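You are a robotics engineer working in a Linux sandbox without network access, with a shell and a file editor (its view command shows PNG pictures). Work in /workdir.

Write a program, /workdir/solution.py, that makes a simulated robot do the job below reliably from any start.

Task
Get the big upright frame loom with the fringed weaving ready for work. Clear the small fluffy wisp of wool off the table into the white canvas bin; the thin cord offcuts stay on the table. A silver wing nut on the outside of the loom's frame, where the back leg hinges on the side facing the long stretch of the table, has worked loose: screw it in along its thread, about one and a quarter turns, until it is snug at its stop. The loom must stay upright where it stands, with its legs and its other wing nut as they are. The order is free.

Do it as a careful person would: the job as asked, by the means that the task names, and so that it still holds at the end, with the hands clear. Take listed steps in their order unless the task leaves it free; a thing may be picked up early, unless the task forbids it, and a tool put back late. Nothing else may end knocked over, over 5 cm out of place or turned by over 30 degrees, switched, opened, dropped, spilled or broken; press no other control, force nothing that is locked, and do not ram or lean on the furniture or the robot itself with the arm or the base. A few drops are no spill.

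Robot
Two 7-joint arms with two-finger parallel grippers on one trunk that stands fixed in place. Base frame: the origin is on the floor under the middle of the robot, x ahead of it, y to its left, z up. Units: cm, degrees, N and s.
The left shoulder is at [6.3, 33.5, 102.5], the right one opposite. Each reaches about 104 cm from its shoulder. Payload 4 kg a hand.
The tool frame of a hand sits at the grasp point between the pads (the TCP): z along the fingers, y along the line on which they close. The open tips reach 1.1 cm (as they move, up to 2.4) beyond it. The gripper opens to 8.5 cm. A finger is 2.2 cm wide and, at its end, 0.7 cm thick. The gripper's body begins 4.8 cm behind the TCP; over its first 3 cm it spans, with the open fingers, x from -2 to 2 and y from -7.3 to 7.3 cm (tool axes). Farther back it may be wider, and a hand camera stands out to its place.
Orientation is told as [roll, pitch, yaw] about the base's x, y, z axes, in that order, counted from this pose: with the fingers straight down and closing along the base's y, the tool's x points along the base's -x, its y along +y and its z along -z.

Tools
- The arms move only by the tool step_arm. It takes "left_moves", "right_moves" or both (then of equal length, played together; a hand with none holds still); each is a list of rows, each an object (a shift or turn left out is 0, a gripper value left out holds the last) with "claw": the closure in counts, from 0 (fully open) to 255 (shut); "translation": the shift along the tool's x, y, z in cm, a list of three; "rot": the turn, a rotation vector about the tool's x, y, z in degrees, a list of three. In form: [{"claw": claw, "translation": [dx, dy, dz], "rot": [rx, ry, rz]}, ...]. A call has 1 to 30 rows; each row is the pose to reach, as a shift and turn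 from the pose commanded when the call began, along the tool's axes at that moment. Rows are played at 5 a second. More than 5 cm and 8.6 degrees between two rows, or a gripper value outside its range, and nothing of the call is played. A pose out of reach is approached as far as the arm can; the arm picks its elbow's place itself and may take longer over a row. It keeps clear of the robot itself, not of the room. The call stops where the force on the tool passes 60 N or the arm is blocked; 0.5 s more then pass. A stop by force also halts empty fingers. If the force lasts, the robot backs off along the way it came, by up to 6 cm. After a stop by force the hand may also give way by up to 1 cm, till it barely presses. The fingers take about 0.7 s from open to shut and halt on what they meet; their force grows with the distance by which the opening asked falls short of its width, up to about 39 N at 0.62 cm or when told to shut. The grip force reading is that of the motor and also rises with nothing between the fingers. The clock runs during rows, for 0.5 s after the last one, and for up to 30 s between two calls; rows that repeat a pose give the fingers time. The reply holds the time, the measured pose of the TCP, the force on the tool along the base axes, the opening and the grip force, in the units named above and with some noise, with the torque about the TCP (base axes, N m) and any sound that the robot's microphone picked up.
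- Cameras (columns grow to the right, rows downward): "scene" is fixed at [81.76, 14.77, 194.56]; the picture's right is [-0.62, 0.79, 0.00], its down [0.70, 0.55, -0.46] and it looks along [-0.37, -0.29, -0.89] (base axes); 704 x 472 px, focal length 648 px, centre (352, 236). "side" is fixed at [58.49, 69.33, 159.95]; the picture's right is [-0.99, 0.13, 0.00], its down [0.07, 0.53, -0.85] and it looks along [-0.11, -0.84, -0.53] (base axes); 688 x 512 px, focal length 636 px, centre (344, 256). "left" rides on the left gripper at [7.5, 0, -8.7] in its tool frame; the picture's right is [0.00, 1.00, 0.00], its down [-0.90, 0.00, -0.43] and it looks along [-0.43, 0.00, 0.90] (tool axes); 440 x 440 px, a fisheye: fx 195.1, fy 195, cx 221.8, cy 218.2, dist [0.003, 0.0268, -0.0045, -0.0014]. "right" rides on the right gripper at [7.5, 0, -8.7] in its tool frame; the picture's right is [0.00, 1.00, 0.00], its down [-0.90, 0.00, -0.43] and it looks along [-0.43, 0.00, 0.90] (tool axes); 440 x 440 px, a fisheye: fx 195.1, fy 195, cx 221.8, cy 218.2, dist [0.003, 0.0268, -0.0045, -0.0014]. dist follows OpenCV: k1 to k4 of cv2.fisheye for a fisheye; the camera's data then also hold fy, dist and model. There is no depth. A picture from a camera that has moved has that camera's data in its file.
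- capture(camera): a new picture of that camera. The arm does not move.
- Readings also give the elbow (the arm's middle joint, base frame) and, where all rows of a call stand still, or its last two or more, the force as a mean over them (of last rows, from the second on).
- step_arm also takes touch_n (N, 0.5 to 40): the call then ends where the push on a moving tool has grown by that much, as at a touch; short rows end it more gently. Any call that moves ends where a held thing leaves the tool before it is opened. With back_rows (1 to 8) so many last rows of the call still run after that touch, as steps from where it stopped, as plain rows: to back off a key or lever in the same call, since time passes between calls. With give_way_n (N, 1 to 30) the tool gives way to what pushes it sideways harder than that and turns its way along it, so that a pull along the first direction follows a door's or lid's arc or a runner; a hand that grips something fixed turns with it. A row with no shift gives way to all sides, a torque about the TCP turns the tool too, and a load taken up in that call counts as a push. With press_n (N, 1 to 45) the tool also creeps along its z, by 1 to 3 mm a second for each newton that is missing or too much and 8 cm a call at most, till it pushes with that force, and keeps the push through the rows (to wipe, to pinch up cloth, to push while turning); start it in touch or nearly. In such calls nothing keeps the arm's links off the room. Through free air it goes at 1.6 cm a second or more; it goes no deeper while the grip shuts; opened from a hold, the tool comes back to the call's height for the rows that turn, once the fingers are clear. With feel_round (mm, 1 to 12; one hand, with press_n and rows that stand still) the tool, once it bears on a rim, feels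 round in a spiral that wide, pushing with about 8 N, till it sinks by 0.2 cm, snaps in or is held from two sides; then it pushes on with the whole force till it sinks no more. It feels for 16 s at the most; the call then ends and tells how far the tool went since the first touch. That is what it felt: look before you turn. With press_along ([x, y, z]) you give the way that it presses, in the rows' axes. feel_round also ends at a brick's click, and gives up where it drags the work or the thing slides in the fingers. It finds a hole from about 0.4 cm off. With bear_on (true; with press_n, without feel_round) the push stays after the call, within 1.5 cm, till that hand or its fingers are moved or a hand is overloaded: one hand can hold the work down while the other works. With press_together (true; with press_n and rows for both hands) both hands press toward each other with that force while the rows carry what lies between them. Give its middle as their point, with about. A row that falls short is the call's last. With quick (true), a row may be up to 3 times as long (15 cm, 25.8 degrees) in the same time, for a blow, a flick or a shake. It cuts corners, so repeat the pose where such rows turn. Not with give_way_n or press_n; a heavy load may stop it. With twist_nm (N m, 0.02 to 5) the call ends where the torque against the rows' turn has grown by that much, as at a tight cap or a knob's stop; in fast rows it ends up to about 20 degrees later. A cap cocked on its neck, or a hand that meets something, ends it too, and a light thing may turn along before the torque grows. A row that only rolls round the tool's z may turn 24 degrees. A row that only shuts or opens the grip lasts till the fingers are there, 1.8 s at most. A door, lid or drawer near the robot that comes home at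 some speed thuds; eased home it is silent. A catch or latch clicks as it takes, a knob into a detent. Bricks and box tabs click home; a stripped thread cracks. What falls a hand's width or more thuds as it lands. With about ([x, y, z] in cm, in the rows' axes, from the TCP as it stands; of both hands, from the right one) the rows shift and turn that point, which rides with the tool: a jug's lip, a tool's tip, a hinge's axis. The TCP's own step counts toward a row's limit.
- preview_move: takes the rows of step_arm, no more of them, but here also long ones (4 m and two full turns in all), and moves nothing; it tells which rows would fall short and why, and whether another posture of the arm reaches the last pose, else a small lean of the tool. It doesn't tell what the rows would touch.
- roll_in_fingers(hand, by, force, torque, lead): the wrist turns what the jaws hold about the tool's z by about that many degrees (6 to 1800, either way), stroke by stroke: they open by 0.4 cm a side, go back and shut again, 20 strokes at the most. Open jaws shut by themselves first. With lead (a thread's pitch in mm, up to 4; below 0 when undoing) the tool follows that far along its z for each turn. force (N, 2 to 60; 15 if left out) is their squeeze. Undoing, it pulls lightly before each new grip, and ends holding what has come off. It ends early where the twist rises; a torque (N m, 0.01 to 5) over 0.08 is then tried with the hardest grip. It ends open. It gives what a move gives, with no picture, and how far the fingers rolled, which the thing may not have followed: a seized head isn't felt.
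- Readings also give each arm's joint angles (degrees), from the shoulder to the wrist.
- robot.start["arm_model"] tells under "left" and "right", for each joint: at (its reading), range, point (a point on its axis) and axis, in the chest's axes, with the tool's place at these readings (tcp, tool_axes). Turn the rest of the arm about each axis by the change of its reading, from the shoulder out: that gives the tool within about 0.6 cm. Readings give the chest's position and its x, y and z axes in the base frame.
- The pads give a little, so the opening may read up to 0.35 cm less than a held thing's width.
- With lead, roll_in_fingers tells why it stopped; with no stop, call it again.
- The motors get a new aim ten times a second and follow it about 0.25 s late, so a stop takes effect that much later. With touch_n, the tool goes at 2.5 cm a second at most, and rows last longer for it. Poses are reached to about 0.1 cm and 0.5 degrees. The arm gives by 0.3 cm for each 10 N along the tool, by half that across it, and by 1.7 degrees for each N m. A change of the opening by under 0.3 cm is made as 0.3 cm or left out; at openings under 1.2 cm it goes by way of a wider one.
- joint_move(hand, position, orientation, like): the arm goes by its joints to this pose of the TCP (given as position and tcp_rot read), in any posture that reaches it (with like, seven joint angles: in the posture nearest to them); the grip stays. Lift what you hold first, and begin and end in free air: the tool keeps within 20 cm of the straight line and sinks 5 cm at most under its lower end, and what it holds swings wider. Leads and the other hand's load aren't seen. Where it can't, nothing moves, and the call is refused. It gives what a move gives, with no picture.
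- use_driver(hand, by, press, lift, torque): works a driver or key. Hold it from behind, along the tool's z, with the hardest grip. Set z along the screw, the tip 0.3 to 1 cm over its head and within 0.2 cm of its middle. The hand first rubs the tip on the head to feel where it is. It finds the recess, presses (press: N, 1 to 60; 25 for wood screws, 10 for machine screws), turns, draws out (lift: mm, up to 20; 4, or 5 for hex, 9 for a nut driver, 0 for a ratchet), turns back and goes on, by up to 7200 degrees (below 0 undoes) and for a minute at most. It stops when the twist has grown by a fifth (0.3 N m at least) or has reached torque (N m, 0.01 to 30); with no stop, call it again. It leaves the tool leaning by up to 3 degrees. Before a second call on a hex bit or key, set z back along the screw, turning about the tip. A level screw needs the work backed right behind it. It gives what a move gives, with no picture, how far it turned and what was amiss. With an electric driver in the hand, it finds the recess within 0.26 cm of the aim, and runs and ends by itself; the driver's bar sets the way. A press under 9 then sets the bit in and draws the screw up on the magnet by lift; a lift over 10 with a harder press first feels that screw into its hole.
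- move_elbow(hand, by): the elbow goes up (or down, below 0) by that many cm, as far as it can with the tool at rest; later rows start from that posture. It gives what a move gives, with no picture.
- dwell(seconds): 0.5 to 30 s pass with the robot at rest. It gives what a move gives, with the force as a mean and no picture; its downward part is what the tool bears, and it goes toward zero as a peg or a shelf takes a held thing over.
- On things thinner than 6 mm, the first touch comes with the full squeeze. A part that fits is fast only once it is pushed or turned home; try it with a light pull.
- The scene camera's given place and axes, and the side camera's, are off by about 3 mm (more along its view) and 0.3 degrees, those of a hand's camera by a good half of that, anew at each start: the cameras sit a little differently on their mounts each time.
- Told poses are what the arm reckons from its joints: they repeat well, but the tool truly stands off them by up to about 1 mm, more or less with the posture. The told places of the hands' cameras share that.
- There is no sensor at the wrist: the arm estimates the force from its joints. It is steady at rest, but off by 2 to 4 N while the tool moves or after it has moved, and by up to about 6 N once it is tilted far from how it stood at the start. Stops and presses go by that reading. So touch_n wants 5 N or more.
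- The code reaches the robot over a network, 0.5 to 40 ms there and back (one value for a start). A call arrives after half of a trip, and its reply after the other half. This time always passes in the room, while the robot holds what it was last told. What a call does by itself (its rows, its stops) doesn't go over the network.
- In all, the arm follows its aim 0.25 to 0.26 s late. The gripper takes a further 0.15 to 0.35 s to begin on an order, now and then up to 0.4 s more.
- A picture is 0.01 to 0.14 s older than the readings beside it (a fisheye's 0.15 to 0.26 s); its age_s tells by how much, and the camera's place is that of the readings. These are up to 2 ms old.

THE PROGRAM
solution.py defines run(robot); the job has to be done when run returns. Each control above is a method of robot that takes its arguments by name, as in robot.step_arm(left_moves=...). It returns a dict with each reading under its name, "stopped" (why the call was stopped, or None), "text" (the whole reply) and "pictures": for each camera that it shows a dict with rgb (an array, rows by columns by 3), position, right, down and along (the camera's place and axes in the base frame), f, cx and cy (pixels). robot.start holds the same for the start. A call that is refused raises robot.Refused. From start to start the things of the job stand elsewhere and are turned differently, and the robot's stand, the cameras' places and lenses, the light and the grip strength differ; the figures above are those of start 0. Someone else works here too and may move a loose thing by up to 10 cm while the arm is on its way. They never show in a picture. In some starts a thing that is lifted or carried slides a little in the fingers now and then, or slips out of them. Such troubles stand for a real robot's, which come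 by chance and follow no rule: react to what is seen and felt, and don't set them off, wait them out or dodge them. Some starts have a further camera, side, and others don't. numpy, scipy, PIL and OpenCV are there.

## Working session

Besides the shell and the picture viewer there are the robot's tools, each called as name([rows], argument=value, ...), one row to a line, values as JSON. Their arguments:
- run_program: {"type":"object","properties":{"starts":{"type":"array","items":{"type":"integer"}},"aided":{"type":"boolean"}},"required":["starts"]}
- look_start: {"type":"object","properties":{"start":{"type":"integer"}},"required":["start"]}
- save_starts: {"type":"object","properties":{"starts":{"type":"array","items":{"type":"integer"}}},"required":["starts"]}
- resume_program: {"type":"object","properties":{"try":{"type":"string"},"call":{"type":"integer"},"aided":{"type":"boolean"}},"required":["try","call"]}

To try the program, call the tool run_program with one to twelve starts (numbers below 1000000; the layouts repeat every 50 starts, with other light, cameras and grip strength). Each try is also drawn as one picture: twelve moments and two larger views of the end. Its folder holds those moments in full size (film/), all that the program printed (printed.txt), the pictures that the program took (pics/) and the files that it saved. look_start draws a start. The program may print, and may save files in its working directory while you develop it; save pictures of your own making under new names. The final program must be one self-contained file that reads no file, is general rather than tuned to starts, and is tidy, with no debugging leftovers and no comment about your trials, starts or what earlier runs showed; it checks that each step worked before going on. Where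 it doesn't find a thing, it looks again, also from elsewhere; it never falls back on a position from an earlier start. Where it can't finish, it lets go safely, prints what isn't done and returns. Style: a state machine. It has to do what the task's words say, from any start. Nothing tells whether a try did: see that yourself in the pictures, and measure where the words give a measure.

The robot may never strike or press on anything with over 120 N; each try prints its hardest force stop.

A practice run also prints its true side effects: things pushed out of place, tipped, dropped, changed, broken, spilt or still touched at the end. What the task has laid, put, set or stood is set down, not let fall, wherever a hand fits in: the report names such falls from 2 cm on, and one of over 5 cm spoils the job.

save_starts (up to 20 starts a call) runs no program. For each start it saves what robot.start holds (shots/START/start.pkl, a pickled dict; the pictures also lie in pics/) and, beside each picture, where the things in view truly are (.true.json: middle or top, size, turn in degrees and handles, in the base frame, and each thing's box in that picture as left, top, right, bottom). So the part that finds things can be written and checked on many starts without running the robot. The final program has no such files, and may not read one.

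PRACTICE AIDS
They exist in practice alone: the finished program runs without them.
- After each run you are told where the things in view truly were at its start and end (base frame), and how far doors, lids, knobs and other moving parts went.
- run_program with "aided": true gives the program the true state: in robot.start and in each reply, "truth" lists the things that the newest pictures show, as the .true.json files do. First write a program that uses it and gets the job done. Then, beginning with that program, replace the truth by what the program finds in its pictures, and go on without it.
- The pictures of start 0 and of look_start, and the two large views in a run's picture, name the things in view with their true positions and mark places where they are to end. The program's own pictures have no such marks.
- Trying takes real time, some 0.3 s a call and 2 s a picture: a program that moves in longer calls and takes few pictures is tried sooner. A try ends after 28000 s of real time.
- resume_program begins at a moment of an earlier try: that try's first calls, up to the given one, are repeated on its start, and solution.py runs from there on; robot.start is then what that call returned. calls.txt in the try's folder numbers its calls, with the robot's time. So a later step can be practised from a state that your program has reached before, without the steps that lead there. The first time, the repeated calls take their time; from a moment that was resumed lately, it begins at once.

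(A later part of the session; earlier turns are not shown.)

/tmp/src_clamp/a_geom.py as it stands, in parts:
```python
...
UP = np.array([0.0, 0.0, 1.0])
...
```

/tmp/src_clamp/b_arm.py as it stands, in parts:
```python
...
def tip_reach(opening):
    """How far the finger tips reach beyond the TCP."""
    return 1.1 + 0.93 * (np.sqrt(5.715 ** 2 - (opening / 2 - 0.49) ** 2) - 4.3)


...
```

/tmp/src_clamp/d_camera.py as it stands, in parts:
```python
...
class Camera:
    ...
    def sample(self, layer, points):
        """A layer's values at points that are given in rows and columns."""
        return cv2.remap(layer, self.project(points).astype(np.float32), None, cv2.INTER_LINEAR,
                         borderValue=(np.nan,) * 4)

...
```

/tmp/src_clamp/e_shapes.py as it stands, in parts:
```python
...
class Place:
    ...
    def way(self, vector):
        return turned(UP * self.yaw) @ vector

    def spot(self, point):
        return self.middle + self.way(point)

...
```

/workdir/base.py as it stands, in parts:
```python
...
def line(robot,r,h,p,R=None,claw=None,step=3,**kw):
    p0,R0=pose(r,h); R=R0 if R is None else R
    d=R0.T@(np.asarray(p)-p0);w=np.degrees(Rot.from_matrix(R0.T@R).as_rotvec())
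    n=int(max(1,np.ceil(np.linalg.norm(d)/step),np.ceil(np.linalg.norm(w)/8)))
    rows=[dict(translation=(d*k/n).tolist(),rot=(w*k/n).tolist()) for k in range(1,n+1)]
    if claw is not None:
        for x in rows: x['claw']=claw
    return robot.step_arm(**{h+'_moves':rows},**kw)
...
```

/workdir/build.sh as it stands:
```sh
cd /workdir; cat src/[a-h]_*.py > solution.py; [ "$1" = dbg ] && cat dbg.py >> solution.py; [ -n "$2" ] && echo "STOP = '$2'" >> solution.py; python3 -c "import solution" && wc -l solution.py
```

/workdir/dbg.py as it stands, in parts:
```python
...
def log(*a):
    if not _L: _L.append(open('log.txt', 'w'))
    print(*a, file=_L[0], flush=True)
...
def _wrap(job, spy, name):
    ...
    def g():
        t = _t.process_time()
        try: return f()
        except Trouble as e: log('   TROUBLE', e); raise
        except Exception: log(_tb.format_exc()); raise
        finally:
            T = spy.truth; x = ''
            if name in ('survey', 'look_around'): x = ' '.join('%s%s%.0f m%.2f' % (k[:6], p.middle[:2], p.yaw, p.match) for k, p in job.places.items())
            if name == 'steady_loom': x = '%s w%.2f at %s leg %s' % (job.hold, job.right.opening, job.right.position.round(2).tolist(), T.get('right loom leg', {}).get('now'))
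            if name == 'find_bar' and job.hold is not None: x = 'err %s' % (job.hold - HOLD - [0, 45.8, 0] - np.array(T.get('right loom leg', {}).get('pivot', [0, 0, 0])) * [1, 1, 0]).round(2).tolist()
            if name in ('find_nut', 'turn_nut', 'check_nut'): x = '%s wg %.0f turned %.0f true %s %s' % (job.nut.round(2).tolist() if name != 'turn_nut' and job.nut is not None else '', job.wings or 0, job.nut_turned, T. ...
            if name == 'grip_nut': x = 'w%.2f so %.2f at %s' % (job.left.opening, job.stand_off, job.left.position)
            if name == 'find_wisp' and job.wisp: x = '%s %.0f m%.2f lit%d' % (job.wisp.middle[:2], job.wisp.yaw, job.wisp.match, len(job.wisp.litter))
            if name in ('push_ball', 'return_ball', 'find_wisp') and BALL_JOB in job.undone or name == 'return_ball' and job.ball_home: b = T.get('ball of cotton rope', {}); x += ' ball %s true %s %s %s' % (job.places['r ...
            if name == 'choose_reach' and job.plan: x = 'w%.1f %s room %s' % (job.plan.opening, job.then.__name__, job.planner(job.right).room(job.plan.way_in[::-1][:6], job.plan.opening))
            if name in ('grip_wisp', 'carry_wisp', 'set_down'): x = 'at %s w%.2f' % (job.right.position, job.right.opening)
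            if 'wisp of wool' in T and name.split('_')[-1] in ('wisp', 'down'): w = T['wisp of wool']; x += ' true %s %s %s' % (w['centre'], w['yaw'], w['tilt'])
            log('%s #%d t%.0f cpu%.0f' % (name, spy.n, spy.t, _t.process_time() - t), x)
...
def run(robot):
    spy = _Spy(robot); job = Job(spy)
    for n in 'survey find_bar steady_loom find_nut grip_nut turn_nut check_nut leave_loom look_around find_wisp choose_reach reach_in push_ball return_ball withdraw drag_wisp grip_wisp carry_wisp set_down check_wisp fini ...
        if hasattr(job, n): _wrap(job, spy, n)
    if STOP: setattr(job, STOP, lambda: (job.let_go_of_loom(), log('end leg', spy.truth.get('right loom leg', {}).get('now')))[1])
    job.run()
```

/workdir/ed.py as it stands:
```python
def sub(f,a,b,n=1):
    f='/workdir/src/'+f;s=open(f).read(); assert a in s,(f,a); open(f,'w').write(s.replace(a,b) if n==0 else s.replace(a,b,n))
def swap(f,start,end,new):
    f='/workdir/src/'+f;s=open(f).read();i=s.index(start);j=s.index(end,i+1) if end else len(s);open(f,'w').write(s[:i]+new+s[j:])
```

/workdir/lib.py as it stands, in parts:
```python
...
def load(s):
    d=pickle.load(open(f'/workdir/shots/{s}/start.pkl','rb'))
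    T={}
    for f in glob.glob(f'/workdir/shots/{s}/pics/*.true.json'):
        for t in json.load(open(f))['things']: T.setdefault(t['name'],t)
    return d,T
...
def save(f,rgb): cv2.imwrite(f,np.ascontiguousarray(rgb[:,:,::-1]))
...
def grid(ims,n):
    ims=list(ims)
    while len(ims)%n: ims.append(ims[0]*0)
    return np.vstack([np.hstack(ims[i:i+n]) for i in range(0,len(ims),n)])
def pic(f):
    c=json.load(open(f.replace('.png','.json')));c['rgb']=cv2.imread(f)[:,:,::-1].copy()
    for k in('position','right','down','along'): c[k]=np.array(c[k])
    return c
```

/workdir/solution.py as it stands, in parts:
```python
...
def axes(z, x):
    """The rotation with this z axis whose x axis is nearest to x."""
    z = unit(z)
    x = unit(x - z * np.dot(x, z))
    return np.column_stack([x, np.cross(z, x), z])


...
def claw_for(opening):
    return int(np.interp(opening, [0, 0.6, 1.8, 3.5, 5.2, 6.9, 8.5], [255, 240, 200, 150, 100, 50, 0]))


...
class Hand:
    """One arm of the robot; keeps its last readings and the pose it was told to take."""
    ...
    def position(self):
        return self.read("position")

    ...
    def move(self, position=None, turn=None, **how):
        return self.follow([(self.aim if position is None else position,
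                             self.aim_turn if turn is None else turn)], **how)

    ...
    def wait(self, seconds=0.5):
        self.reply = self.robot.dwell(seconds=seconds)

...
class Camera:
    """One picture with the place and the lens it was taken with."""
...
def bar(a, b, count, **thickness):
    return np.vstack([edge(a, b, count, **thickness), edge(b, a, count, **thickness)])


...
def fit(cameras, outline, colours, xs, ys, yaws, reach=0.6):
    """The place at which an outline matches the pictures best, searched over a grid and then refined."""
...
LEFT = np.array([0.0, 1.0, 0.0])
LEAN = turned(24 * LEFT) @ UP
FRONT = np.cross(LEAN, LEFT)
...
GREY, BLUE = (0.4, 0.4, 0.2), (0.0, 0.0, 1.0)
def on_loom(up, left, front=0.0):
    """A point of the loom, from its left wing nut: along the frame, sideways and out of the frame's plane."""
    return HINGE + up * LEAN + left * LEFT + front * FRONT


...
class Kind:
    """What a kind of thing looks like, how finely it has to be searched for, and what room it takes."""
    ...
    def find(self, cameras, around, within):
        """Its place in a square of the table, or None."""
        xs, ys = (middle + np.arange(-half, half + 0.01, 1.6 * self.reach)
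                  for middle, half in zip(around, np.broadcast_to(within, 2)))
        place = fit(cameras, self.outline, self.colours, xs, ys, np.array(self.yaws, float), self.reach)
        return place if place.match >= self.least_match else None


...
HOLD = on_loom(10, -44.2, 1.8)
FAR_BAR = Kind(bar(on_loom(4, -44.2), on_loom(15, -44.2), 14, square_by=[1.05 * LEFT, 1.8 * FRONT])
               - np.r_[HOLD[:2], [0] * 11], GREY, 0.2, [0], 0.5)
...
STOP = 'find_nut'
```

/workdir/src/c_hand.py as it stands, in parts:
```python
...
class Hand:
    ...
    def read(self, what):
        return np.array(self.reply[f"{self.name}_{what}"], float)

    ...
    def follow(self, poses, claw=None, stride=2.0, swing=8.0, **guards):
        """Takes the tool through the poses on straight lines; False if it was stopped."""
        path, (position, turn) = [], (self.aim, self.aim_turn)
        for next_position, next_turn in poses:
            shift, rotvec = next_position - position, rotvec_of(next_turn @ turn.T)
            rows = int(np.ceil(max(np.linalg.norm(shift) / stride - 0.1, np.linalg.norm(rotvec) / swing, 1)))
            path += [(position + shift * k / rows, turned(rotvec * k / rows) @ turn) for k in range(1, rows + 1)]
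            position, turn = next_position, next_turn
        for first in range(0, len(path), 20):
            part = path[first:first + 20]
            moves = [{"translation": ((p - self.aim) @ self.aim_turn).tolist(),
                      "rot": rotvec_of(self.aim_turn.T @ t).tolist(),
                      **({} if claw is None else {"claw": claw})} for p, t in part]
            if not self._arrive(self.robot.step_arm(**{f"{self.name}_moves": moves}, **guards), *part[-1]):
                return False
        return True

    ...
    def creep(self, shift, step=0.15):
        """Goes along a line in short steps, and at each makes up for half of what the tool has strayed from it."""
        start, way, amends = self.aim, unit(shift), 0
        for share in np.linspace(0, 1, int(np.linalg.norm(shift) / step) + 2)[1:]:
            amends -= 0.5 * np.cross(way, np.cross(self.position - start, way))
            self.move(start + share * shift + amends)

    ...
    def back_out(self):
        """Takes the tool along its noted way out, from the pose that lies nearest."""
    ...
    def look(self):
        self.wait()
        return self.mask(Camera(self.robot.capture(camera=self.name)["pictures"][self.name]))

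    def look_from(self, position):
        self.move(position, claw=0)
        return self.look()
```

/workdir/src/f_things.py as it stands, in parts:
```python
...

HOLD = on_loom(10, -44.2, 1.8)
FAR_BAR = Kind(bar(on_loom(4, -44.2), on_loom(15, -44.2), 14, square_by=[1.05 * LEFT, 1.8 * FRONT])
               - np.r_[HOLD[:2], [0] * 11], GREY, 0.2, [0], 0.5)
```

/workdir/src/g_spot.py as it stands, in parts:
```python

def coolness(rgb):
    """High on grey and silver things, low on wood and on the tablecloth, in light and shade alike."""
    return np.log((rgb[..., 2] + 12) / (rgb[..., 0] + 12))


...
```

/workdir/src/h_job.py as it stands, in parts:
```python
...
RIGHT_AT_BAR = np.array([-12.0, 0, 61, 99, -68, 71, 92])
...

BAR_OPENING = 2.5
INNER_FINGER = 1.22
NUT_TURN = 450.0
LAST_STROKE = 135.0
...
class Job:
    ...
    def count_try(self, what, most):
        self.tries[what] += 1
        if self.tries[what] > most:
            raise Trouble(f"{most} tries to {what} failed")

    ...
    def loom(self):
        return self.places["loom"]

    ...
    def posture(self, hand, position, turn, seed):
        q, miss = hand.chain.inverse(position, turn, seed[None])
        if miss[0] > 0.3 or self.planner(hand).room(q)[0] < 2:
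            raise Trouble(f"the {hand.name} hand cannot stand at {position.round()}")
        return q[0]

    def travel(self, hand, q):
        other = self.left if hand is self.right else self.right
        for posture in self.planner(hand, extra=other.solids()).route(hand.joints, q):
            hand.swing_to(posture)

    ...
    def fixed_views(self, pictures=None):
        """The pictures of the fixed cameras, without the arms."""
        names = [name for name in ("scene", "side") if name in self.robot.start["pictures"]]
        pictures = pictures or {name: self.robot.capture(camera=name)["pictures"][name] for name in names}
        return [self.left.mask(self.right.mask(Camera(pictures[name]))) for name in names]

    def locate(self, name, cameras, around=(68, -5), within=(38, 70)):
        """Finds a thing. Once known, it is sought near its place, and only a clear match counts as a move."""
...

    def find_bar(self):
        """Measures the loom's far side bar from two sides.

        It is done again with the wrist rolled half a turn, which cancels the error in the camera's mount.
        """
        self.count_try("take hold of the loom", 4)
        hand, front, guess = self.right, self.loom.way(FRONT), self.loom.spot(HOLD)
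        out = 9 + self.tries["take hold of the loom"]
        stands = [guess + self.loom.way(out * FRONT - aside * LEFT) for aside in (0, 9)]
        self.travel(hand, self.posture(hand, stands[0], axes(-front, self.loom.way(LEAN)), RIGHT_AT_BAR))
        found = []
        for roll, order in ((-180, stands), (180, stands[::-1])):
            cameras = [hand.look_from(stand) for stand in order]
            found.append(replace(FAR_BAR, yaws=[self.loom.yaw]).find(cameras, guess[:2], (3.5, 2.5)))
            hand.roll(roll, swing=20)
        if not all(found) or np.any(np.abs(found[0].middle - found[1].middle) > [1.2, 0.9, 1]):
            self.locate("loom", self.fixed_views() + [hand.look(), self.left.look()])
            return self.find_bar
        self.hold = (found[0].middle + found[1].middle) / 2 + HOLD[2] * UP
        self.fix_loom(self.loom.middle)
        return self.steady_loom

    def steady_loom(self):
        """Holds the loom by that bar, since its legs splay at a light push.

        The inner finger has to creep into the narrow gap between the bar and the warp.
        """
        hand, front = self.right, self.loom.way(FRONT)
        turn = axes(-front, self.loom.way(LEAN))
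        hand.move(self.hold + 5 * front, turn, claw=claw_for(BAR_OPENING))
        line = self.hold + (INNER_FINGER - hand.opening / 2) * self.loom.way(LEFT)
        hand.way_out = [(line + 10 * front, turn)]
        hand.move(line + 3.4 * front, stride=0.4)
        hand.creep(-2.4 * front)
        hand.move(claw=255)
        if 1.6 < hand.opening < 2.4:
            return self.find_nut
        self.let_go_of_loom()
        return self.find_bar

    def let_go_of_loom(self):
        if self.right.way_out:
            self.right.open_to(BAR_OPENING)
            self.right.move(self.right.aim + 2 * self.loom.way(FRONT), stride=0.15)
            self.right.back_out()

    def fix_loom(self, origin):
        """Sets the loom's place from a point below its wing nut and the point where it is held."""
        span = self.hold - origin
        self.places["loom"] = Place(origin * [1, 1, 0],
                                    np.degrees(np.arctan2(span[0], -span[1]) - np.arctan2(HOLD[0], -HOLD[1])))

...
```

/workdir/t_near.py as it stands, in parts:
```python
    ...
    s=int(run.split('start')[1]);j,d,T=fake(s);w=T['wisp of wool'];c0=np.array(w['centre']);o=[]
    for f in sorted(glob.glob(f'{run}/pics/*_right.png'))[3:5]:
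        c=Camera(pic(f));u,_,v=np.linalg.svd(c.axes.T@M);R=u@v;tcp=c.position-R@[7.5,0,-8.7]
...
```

```bash
cd /workdir; for d in runs/043_*; do echo == $d; grep -v -E "^(survey|finish)" $d/log.txt | cut -c1-170; done; cat runs/043_start23/calls.txt | tr '\n' ';' | sed 's/step_arm/sa/g'
```

```text
== runs/043_start23
find_bar #17 t31 cpu2 err [-0.39, 0.17, 0.0]
steady_loom #37 t47 cpu0 [ 63.4 -63.4 122.7] w1.92 at [62.5, -63.48, 123.11] leg 48.0
   ~ 38 right loom leg [52.8] F [-1.4  0.7 -1.3] [ 0.9 -0.1  1.8] T [-0.3 -3.2  0.6]
   ~ 38 frame loom [ 57.6 -42.5 102.3] F [-1.4  0.7 -1.3] [ 0.9 -0.1  1.8] T [-0.3 -3.2  0.6]
end leg 52.8
== runs/043_start5
find_bar #17 t31 cpu2 err [-0.18, -0.02, 0.0]
   ~ 30 right loom leg [50.7] F [-1.3 -2.8 -1.2] [-4.  -1.1  0.3] T [ 4.  -0.7  0.4]
   ~ 30 frame loom [ 52.1 -42.5 102.5] F [-1.3 -2.8 -1.2] [-4.  -1.1  0.3] T [ 4.  -0.7  0.4]
   ~ 31 right loom leg [53.1] F [-1.6 -2.8 -1.2] [-3.5 -0.7 -0.6] T [ 3.8 -1.2  0.4]
   ~ 31 frame loom [ 52.5 -42.6 102.3] F [-1.6 -2.8 -1.2] [-3.5 -0.7 -0.6] T [ 3.8 -1.2  0.4]
steady_loom #40 t52 cpu0 [ 58.6 -63.6 122.7] w2.48 at [49.68, -63.6, 127.17] leg 53.1
find_bar #60 t88 cpu4 err [0.69, -0.07, 0.0]
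steady_loom #80 t105 cpu0 [ 60.5 -63.8 122.7] w1.95 at [59.6, -63.61, 123.14] leg 53.0
end leg 53.1
== runs/043_start52
find_bar #17 t31 cpu3 err [-0.16, 0.11, 0.0]
steady_loom #37 t46 cpu0 [ 58.7 -63.5 122.7] w1.92 at [57.78, -63.53, 123.01] leg 48.0
   ~ 38 right loom leg [52.6] F [ 0.9 -1.1 -1.7] [-0.7  4.2  2.5] T [ 1.7  0.8 -1.3]
   ~ 38 frame loom [ 52.6 -42.6 102.3] F [ 0.9 -1.1 -1.7] [-0.7  4.2  2.5] T [ 1.7  0.8 -1.3]
   ~ 39 right loom leg [53.3] F [ 1.8 -1.  -2.1] [0.7 4.2 0.8] T [ 1.6  2.1 -1.7]
end leg 53.3
== runs/043_start60
find_bar #17 t29 cpu2 err [-0.4, 0.08, 0.0]
steady_loom #37 t45 cpu0 [ 58.4 -58.5 122.7] w1.89 at [57.5, -58.55, 123.14] leg 48.0
end leg 48.0
== runs/043_start69
find_bar #17 t29 cpu2 err [0.13, 0.05, 0.0]
steady_loom #37 t44 cpu0 [ 64.  -58.6 122.7] w1.88 at [62.99, -58.55, 123.11] leg 48.0
end leg 48.0
== runs/043_start76
find_bar #18 t31 cpu3 err [0.16, 0.12, 0.0]
steady_loom #38 t47 cpu0 [ 59.  -63.5 122.7] w1.91 at [58.09, -63.56, 123.12] leg 48.0
end leg 48.0
1 6.1 s joint_move;2 7.8 s joint_move;3 10.6 s joint_move;4 11.3 s sa;5 12.4 s dwell;6 12.4 s capture;7 13.9 s sa;8 15.0 s dwell;9 15.0 s capture;10 23.0 s sa;11 23.7 s sa;12 24.8 s dwell;13 24.8 s capture;14 26.3 s sa;15 27.3 s dwell;16 27.4 s capture;17 31.2 s sa;18 32.3 s sa;19 33.6 s sa;20 34.4 s sa;21 35.1 s sa;22 35.8 s sa;23 36.5 s sa;24 37.3 s sa;25 38.0 s sa;26 38.7 s sa;27 39.5 s sa;28 40.2 s sa;29 40.9 s sa;30 41.6 s sa;31 42.4 s sa;32 43.1 s sa;33 43.8 s sa;34 44.5 s sa;35 45.3 s sa;36 46.0 s sa;37 47.3 s sa;38 48.8 s sa;39 52.1 s sa;40 53.4 s sa;
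```

```bash
cd /workdir; cat > t_bar.py <<'EOF'
import glob,sys
from lib import *
import solution as S
from dataclasses import replace
from solution import *
front=Kind(bar(on_loom(4,-44.2,1.8),on_loom(15,-44.2,1.8),14,round_by=1.0)-np.r_[HOLD[:2],[0]*11],GREY,0.2,[0],0.3)
for d in sorted(glob.glob('runs/%s_*'%sys.argv[1])):
    s=int(d.split('start')[1]); _,T=load(s%50); p=np.array(T['left wing nut']['pivot'])*[1,1,0]+HOLD
    fs=sorted(glob.glob(d+'/pics/*_right.png'))[1:5]
    cams=[Camera(pic(f)) for f in fs]
    a=[FAR_BAR.find(c,p[:2],(3.5,2.5)) for c in (cams[:2],cams[2:])]
    b=[fit([c],front.outline,GREY,np.array([p[0]]),np.arange(-1,1,.3)+p[1],np.array([0.]),0.2) for c in (cams[0],cams[3])]
    print(s,'camoff %.2f %.2f'%(cams[0].position[1]-p[1],cams[3].position[1]-p[1]),'two',[((x.middle-p)[:2].round(2).tolist(),round(x.match,2)) for x in a],'front',[(round(x.middle[1]-p[1],2),round(x.match,2)) for x in b],'mean %.2f %.2f'%(np.mean([x.middle[1] for x in a])-p[1],np.mean([x.middle[1] for x in b])-p[1]))
EOF
OMP_NUM_THREADS=1 python3 t_bar.py 043 | sed 's/np.float[0-9]*//g'
```

```text
23 camoff 0.09 0.42 two [([-0.42, 0.23], (0.92)), ([-0.36, -0.08], (0.84))] front [((0.2), (0.97)), ((-0.07), (0.96))] mean 0.07 0.07
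5 camoff 0.02 0.26 two [([0.1, 0.17], (0.9)), ([-0.48, -0.33], (0.79))] front [((0.14), (0.95)), ((-0.29), (0.95))] mean -0.08 -0.07
52 camoff 0.14 0.39 two [([-0.26, 0.06], (0.91)), ([-0.17, -0.01], (0.76))] front [((0.04), (0.94)), ((0.01), (0.96))] mean 0.02 0.03
60 camoff 0.22 0.24 two [([-0.48, 0.03], (0.9)), ([-0.41, -0.09], (0.78))] front [((0.01), (0.97)), ((-0.07), (0.96))] mean -0.03 -0.03
69 camoff 0.02 -0.23 two [([-0.0, -0.18], (0.88)), ([0.25, 0.16], (0.78))] front [((-0.17), (0.96)), ((0.12), (0.95))] mean -0.01 -0.02
76 camoff 0.09 0.25 two [([0.15, 0.24], (0.91)), ([0.21, -0.19], (0.8))] front [((0.22), (0.96)), ((-0.17), (0.93))] mean 0.03 0.03
```

```bash
cd /workdir; cat > probe.py <<'EOF'


def run(robot):
    h = Hand(robot, 'right')
    def state():
        T = {t['name']: t for t in h.reply.get('truth') or []}
        return T['right loom leg']['now']
    T = {t['name']: t for t in h.reply.get('truth') or []}
    R = axes(-FRONT, LEAN)
    hold = (np.array(T['right loom leg']['pivot']) + [0, 45.9, 0]) * [1, 1, 0] + HOLD
    h.move(hold + 5 * FRONT, R, claw=claw_for(OPEN)); h.wait()
    print('open', h.opening)
    for face in FACES:
        off = face - h.opening / 2
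        h.move(hold + 3.4 * FRONT + off * LEFT, R, stride=0.4)
        ys, fix = [], 0
        for out in np.arange(3.25, 0.95, -0.15):
            fix -= 0.5 * (h.position[1] - hold[1] - off)
            h.move(hold + out * FRONT + (off + fix) * LEFT, R)
            ys.append(h.position[1] - hold[1] - off)
            if state() > 48.2: break
        print(face, h.opening, 'out %.2f' % ((h.position - hold) @ FRONT), state(), ' y', *np.round(np.array(ys) * 100).astype(int))
        if state() > 48.2: break
        h.move(hold + 3.4 * FRONT + (off + fix) * LEFT, R, stride=0.3)
EOF
(cat src/[a-h]_*.py probe.py; echo "OPEN=2.5; FACES=(1.3,1.25,1.2,1.15,1.1,1.05,1.0,0.95,0.9,0.85)") > solution.py
```

```text
(no output)
```

resume_program(try="043_start5", call=17, aided=true)

```text
start 5: the program ran to its end; ended at 101 s after 89 calls; force stops 0; side effects: none; picture: runs/044_start5/film.png
truly, at the start (base frame, cm): wisp of wool middle [94.2, -9.2, 76.1], turned -120.0 degrees; left wing nut middle [56.4, -18.8, 112.8], turned to 450.0 degrees (shut 0.0, open 450.0); chunky yarn ball middle [52.2, 5.2, 91.8], turned -90.0 degrees; frame loom middle [51.8, -42.5, 102.8], turned -90.0 degrees; left loom leg middle [64.0, -19.9, 95.0], turned to 48.0 degrees (shut 0.0, open 80.0); cotton warp spool middle [42.6, -7.3, 82.5], turned -90.0 degrees; canvas storage bin middle [52.1, 12.8, 86.5], turned -90.0 degrees; cotton fringe cord middle [37.2, -28.1, 80.8]; cotton fringe cord middle [37.0, -26.3, 80.3]; cotton fringe cord middle [36.8, -24.3, 79.8]; cotton fringe cord middle [37.3, -29.0, 81.0]
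truly, at the end (base frame, cm): wisp of wool middle [94.2, -9.2, 76.1], turned -120.0 degrees; left wing nut middle [57.6, -18.8, 112.2], turned to 450.0 degrees (shut 0.0, open 450.0); right wing nut middle [57.6, -66.3, 112.2], turned to 120.0 degrees (shut 0.0, open 450.0); right loom leg middle [65.9, -65.2, 94.7], turned to 52.1 degrees (shut 0.0, open 80.0); frame loom middle [52.6, -42.5, 102.4], turned -90.0 degrees; chunky yarn ball middle [52.2, 5.2, 91.8], turned -90.0 degrees; fine thread spool middle [55.5, -73.7, 80.1], turned -90.0 degrees; canvas storage bin middle [52.1, 12.8, 86.5], turned -90.0 degrees
truly, parts that move: left wing nut turns from 0 (shut) to 450 (open) degrees: 450 at the start, 450 to 450 on the way, 450 at the end; left loom leg turns from 0 (shut) to 80 (open) degrees: 48 at the start, 48 to 48 on the way, 48 at the end; right loom leg turns from 0 (shut) to 80 (open) degrees: 48 at the start, 48 to 52.1 on the way, 52.1 at the end; right wing nut turns from 0 (shut) to 450 (open) degrees: 120 at the start, 120 to 120 on the way, 120 at the end
open 2.56
1.3 2.56 out 0.96 48.0  y 1 -1 -3 -3 -1 7 0 -7 -1 0 3 2 -5 2 -2 -2
1.25 2.56 out 1.02 48.0  y -6 -6 2 1 3 1 1 -9 -4 7 -3 3 -1 -7 2 3
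1.2 2.56 out 1.00 48.0  y -6 3 -1 -2 -1 -1 -3 5 -5 5 2 -5 -6 -3 4 3
1.15 2.56 out 1.06 48.0  y -7 2 -6 2 1 0 -2 -5 2 3 3 -6 -4 1 -4 6
1.1 2.56 out 1.29 52.1  y -3 -1 -4 -3 -1 -2 -3 6 3 -2 -2 -3 0 5
```

```bash
cd /workdir; cat > /tmp/e.py <<'EOF'
from ed import *
swap('h_job.py', '    def find_bar(self):', '    def let_go_of_loom(self):', '''    def find_bar(self):
        """Measures the loom's far side bar from two sides."""
        self.count_try("take hold of the loom", 4)
        hand, guess = self.right, self.loom.spot(HOLD)
        out = 9 + self.tries["take hold of the loom"]
        stands = [guess + self.loom.way(out * FRONT - aside * LEFT) for aside in (0, 9)]
        self.travel(hand, self.posture(hand, stands[0], self.loom.way(FACING_FRAME), RIGHT_AT_BAR))
        cameras = [hand.look_from(stand) for stand in stands]
        hand.move(stands[0])
        found = replace(FAR_BAR, yaws=[self.loom.yaw]).find(cameras, guess[:2], (3.5, 2.5))
        if found is None:
            self.locate("loom", self.fixed_views() + cameras + [self.left.look()])
            return self.find_bar
        self.hold = found.middle + HOLD[2] * UP
        self.fix_loom(self.loom.middle)
        return self.aim_at_bar

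    def aim_at_bar(self):
        """Sights the bar through the slit between the fingers, which no error in the camera's mount can upset."""
        hand, turn = self.right, self.loom.way(FACING_FRAME)
        hand.move(self.hold - 4.2 * turn[:, 2], turn, claw=claw_for(0.8))
        hand.way_out = [(self.hold - 10 * turn[:, 2], turn)]
        camera = hand.look()
        tips = hand.position + hand.turn @ [-1, 0, tip_reach(hand.opening)]
        slit = spot_stripe(camera, tips - np.linspace(0.3, 2.5, 9)[:, None] * turn[:, 2], turn[:, 1], hand.opening)
        wood = spot_stripe(camera, self.hold + np.linspace(1.5, 5.5, 9)[:, None] * turn[:, 0], turn[:, 1], 2.0)
        if slit is None or wood is None:
            hand.back_out()
            return self.find_bar
        self.hold += (wood - slit) * turn[:, 1]
        return self.steady_loom

    def steady_loom(self):
        """Holds the loom by that bar, since its legs splay at a light push.

        The inner finger has to creep into the narrow gap between the bar and the warp.
        """
        hand, front = self.right, self.loom.way(FRONT)
        hand.move(self.hold + 3.4 * front, claw=claw_for(BAR_OPENING), stride=0.2)
        hand.creep(-2.5 * front)
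        hand.move(claw=255)
        if 1.6 < hand.opening < 2.4:
            return self.find_nut
        self.let_go_of_loom()
        return self.find_bar

''')
sub('h_job.py', 'BAR_OPENING = 2.5\nINNER_FINGER = 1.22\n', 'BAR_OPENING = 2.55\n')
sub('f_things.py', 'HOLD = on_loom(10, -44.2, 1.8)\n', 'HOLD = on_loom(10, -44.2, 1.8)\nFACING_FRAME = axes(-FRONT, LEAN)\n')
sub('g_spot.py', '''def coolness(rgb):''', '''def spot_stripe(camera, line, across, width):
    """How far across from a line of points the middle of a bright stripe of this width is seen, or None."""
    grey = cv2.GaussianBlur(camera.rgb.astype(np.float32) @ np.float32(GREY), (0, 0), 0.7)
    offsets = np.arange(-0.7, 0.7, 0.01)

    def at(side):
        return np.nanmean(camera.sample(grey, line[:, None] + (offsets + side)[:, None] * across), 0)

    steps = np.array([(at(sign * (width / 2 - 0.1)) - at(sign * (width / 2 + 0.1))) / at(0) for sign in (-1, 1)])
    sides = np.clip(steps, 0, None)
    middle = np.argmax(sides.prod(0))
    return offsets[middle] if steps[:, middle].min() > 0.1 else None


def coolness(rgb):''')
s=open('dbg.py').read()
s=s.replace("'survey find_bar steady_loom","'survey find_bar aim_at_bar steady_loom").replace("if name == 'find_bar' and","if name in ('find_bar', 'aim_at_bar') and").replace('45.8, 0]','45.9, 0]').replace("(job.hold - HOLD - [0, 45.9, 0]","(job.hold - HOLD - [0, 45.9, 0]")
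s=s.replace("(job.let_go_of_loom(), log(","(0, log(").replace("    if STOP: setattr","    if STOP: job.undone = {}\n    if STOP: setattr")
open('dbg.py','w').write(s)
EOF
PYTHONPATH=. python3 /tmp/e.py; bash build.sh dbg find_nut
```

```text
1512 solution.py
```

run_program(starts=[23,5], aided=true)

```text
start 23: the program ran to its end; ended at 34 s after 32 calls; force stops 0; side effects: loom is still touched; picture: runs/045_start23/film.png
truly, at the start (base frame, cm): wisp of wool middle [100.1, -11.2, 76.1], turned -147.0 degrees; left wing nut middle [61.4, -18.8, 112.8], turned to 450.0 degrees (shut 0.0, open 450.0); frame loom middle [56.8, -42.5, 102.8], turned -90.0 degrees; chunky yarn ball middle [57.2, 5.2, 91.8], turned -90.0 degrees
truly, at the end (base frame, cm): wisp of wool middle [100.1, -11.2, 76.1], turned -147.0 degrees; left wing nut middle [61.4, -18.8, 112.8], turned to 450.0 degrees (shut 0.0, open 450.0); right loom leg middle [69.0, -65.2, 95.0], turned to 48.0 degrees (shut 0.0, open 80.0); frame loom middle [56.8, -42.5, 102.8], turned -90.0 degrees; chunky yarn ball middle [57.2, 5.2, 91.8], turned -90.0 degrees; fine thread spool middle [60.5, -73.7, 80.1], turned -90.0 degrees
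truly, parts that move: left wing nut turns from 0 (shut) to 450 (open) degrees: 450 at the start, 450 to 450 on the way, 450 at the end; left loom leg turns from 0 (shut) to 80 (open) degrees: 48 at the start, 48 to 48 on the way, 48 at the end; right loom leg turns from 0 (shut) to 80 (open) degrees: 48 at the start, 48 to 48 on the way, 48 at the end; right wing nut turns from 0 (shut) to 450 (open) degrees: 120 at the start, 120 to 120 on the way, 120 at the end

start 5: the program ran to its end; ended at 33 s after 32 calls; force stops 0; side effects: loom is still touched; picture: runs/045_start5/film.png
truly, at the start (base frame, cm): wisp of wool middle [94.2, -9.2, 76.1], turned -120.0 degrees; left wing nut middle [56.4, -18.8, 112.8], turned to 450.0 degrees (shut 0.0, open 450.0); chunky yarn ball middle [52.2, 5.2, 91.8], turned -90.0 degrees; frame loom middle [51.8, -42.5, 102.8], turned -90.0 degrees; left loom leg middle [64.0, -19.9, 95.0], turned to 48.0 degrees (shut 0.0, open 80.0); cotton warp spool middle [42.6, -7.3, 82.5], turned -90.0 degrees; canvas storage bin middle [52.1, 12.8, 86.5], turned -90.0 degrees; cotton fringe cord middle [37.2, -28.1, 80.8]; cotton fringe cord middle [37.0, -26.3, 80.3]; cotton fringe cord middle [36.8, -24.3, 79.8]; cotton fringe cord middle [37.3, -29.0, 81.0]
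truly, at the end (base frame, cm): wisp of wool middle [94.2, -9.2, 76.1], turned -120.0 degrees; left wing nut middle [56.4, -18.8, 112.8], turned to 450.0 degrees (shut 0.0, open 450.0); right loom leg middle [64.0, -65.1, 95.0], turned to 48.0 degrees (shut 0.0, open 80.0); frame loom middle [51.8, -42.5, 102.8], turned -90.0 degrees; chunky yarn ball middle [52.2, 5.2, 91.8], turned -90.0 degrees; fine thread spool middle [55.5, -73.7, 80.1], turned -90.0 degrees; canvas storage bin middle [52.1, 12.8, 86.5], turned -90.0 degrees
truly, parts that move: left wing nut turns from 0 (shut) to 450 (open) degrees: 450 at the start, 450 to 450 on the way, 450 at the end; left loom leg turns from 0 (shut) to 80 (open) degrees: 48 at the start, 48 to 48 on the way, 48 at the end; right loom leg turns from 0 (shut) to 80 (open) degrees: 48 at the start, 48 to 48 on the way, 48 at the end; right wing nut turns from 0 (shut) to 450 (open) degrees: 120 at the start, 120 to 120 on the way, 120 at the end
```

```bash
cd /workdir; for d in runs/045_*; do echo == $d; grep -v -E "^(survey|finish)" $d/log.txt | cut -c1-170; done; python3 -c "
from lib import *
ims=[]
for s in (23,5):
  for f in sorted(glob.glob('runs/045_start%d/pics/*_right.png'%s))[2:4]:
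    im=pic(f)['rgb']
    ims.append(cv2.resize(im if len(ims)%2==0 else im[110:330,112:332],(560,560),interpolation=cv2.INTER_CUBIC))
save('/tmp/a.png',grid(ims,2))"
```

```text
== runs/045_start23
find_bar #10 t16 cpu2 err [-0.4, 0.26, 0.0]
aim_at_bar #13 t19 cpu0 err [-0.4, 0.1, 0.0]
steady_loom #32 t34 cpu0 [ 63.4 -63.4 122.7] w1.89 at [62.6, -63.49, 123.03] leg 48.0
end leg 48.0
== runs/045_start5
find_bar #10 t16 cpu2 err [0.2, 0.16, 0.0]
aim_at_bar #13 t19 cpu0 err [0.2, 0.08, 0.0]
steady_loom #32 t33 cpu0 [ 59.  -63.4 122.7] w1.89 at [58.25, -63.46, 123.0] leg 48.0
end leg 48.0
```

View /tmp/a.png

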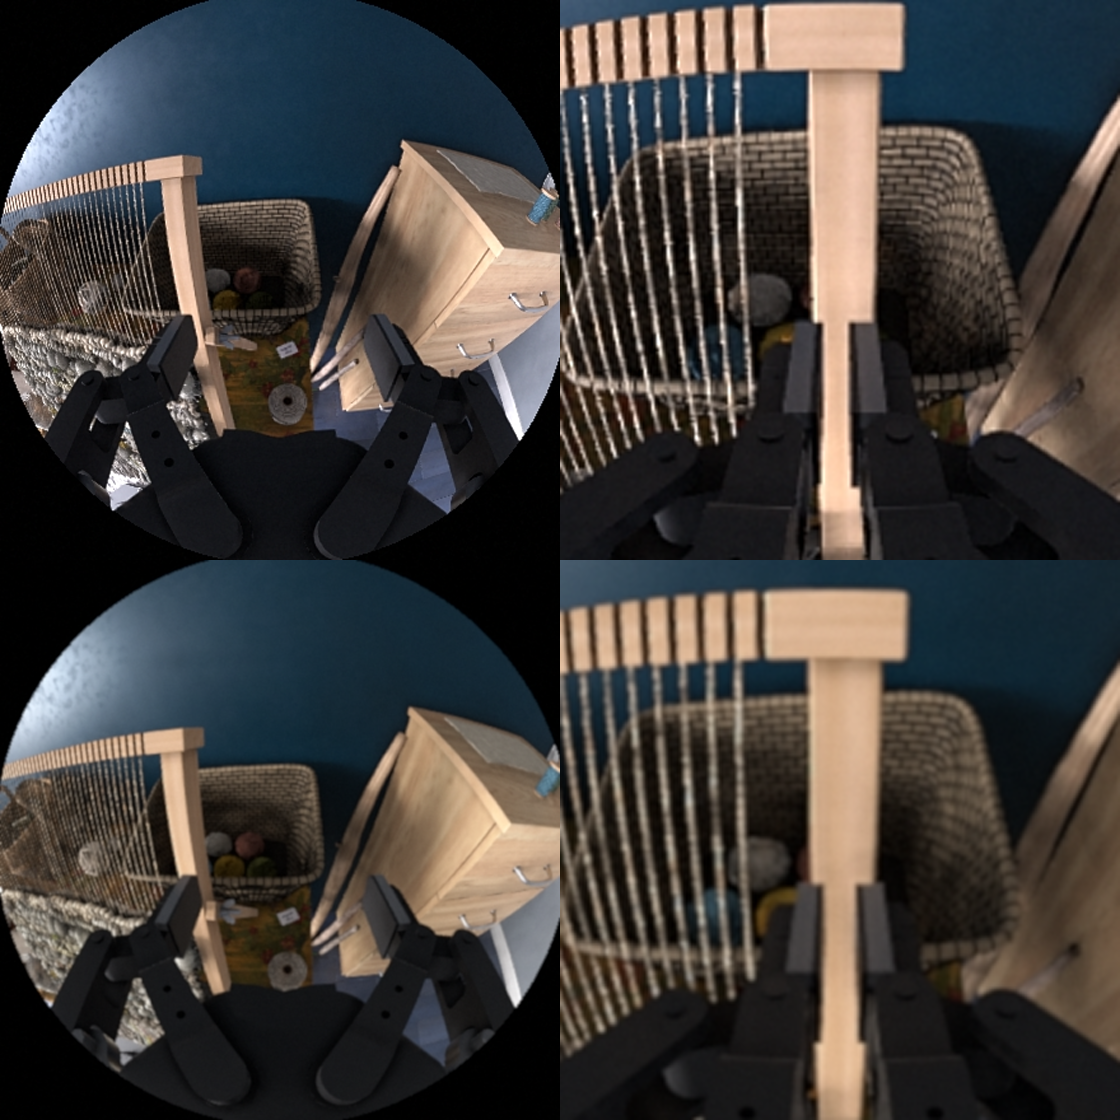

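```bash
cd /workdir; (cat src/[a-h]_*.py probe.py; echo "OPEN=2.7; FACES=(1.35,1.4,1.45,1.5,1.55,1.6,1.65,1.7,1.75,1.8)") > solution.py
```

```text
(no output)
```

resume_program(try="045_start5", call=13, aided=true)

```text
start 5: the program ran to its end; ended at 103 s after 107 calls; force stops 0; side effects: none; picture: runs/046_start5/film.png
truly, at the start (base frame, cm): wisp of wool middle [94.2, -9.2, 76.1], turned -120.0 degrees; left wing nut middle [56.4, -18.8, 112.8], turned to 450.0 degrees (shut 0.0, open 450.0); chunky yarn ball middle [52.2, 5.2, 91.8], turned -90.0 degrees; frame loom middle [51.8, -42.5, 102.8], turned -90.0 degrees; left loom leg middle [64.0, -19.9, 95.0], turned to 48.0 degrees (shut 0.0, open 80.0); cotton warp spool middle [42.6, -7.3, 82.5], turned -90.0 degrees; canvas storage bin middle [52.1, 12.8, 86.5], turned -90.0 degrees; cotton fringe cord middle [37.2, -28.1, 80.8]; cotton fringe cord middle [37.0, -26.3, 80.3]; cotton fringe cord middle [36.8, -24.3, 79.8]; cotton fringe cord middle [37.3, -29.0, 81.0]
truly, at the end (base frame, cm): wisp of wool middle [94.2, -9.2, 76.1], turned -120.0 degrees; left wing nut middle [56.2, -18.7, 112.7], turned to 450.0 degrees (shut 0.0, open 450.0); right wing nut middle [56.5, -66.2, 112.7], turned to 120.0 degrees (shut 0.0, open 450.0); right loom leg middle [64.2, -65.1, 95.0], turned to 48.3 degrees (shut 0.0, open 80.0); frame loom middle [51.7, -42.5, 102.8], turned -90.0 degrees; chunky yarn ball middle [52.2, 5.2, 91.8], turned -90.0 degrees; canvas storage bin middle [52.1, 12.8, 86.5], turned -90.0 degrees; fine thread spool middle [55.5, -73.7, 80.1], turned -90.0 degrees
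truly, parts that move: left wing nut turns from 0 (shut) to 450 (open) degrees: 450 at the start, 450 to 450 on the way, 450 at the end; left loom leg turns from 0 (shut) to 80 (open) degrees: 48 at the start, 48 to 48 on the way, 48 at the end; right loom leg turns from 0 (shut) to 80 (open) degrees: 48 at the start, 48 to 48.3 on the way, 48.3 at the end; right wing nut turns from 0 (shut) to 450 (open) degrees: 120 at the start, 120 to 120 on the way, 120 at the end
open 2.72
1.35 2.72 out 0.99 48.0  y 3 0 1 1 -1 -1 1 -1 0 -2 -1 0 3 0 0 -7
1.4 2.72 out 0.97 48.0  y 1 0 -3 -4 5 4 -4 -3 3 0 1 -7 0 0 -2 1
1.45 2.72 out 1.00 48.0  y -2 -1 5 -5 -3 -5 -3 5 -4 -2 7 4 -2 -5 5 2
1.5 2.72 out 1.04 48.0  y -8 3 1 -10 7 -6 2 -1 -4 -2 5 4 -3 -2 -5 -3
1.55 2.72 out 1.04 48.0  y -5 -4 -4 -2 5 3 -6 -5 -6 0 3 4 3 0 -8 2
1.6 2.72 out 1.30 48.3  y -1 -10 5 -2 -3 4 -1 -7 -4 6 1 -2 4 -2
```

resume_program(try="045_start23", call=13, aided=true)

```text
start 23: the program ran to its end; ended at 107 s after 109 calls; force stops 0; side effects: none; picture: runs/047_start23/film.png
truly, at the start (base frame, cm): wisp of wool middle [100.1, -11.2, 76.1], turned -147.0 degrees; left wing nut middle [61.4, -18.8, 112.8], turned to 450.0 degrees (shut 0.0, open 450.0); frame loom middle [56.8, -42.5, 102.8], turned -90.0 degrees; chunky yarn ball middle [57.2, 5.2, 91.8], turned -90.0 degrees
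truly, at the end (base frame, cm): wisp of wool middle [100.1, -11.2, 76.1], turned -147.0 degrees; left wing nut middle [62.6, -18.7, 112.2], turned to 450.0 degrees (shut 0.0, open 450.0); right wing nut middle [62.6, -66.2, 112.2], turned to 120.0 degrees (shut 0.0, open 450.0); right loom leg middle [70.9, -65.1, 94.7], turned to 52.1 degrees (shut 0.0, open 80.0); frame loom middle [57.6, -42.5, 102.4], turned -90.0 degrees; chunky yarn ball middle [57.2, 5.2, 91.8], turned -90.0 degrees; fine thread spool middle [60.5, -73.7, 80.1], turned -90.0 degrees
truly, parts that move: left wing nut turns from 0 (shut) to 450 (open) degrees: 450 at the start, 450 to 450 on the way, 450 at the end; left loom leg turns from 0 (shut) to 80 (open) degrees: 48 at the start, 48 to 48 on the way, 48 at the end; right loom leg turns from 0 (shut) to 80 (open) degrees: 48 at the start, 48 to 52.1 on the way, 52.1 at the end; right wing nut turns from 0 (shut) to 450 (open) degrees: 120 at the start, 120 to 120 on the way, 120 at the end
open 2.75
1.35 2.75 out 0.94 48.0  y 2 -2 0 -2 5 -1 5 0 -5 6 1 -6 0 -2 2 -3
1.4 2.75 out 0.91 48.0  y 2 -2 4 -1 -7 -2 9 2 -3 0 -4 2 -1 6 1 -5
1.45 2.75 out 0.97 48.0  y -2 1 5 -4 3 -4 7 1 -4 2 -3 6 -2 -6 6 -5
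1.5 2.75 out 1.02 48.0  y -9 -2 4 1 -2 5 -1 4 -2 -6 3 -2 5 -4 8 -1
1.55 2.75 out 0.92 48.0  y -1 -7 1 1 6 -2 5 2 -1 0 -6 0 0 6 2 -3
1.6 2.75 out 0.97 52.0  y 3 -4 1 -2 3 -3 4 -1 5 1 -2 2 -3 0 -8 9
```

```bash
cd /workdir; bash build.sh dbg
```

```text
1511 solution.py
```

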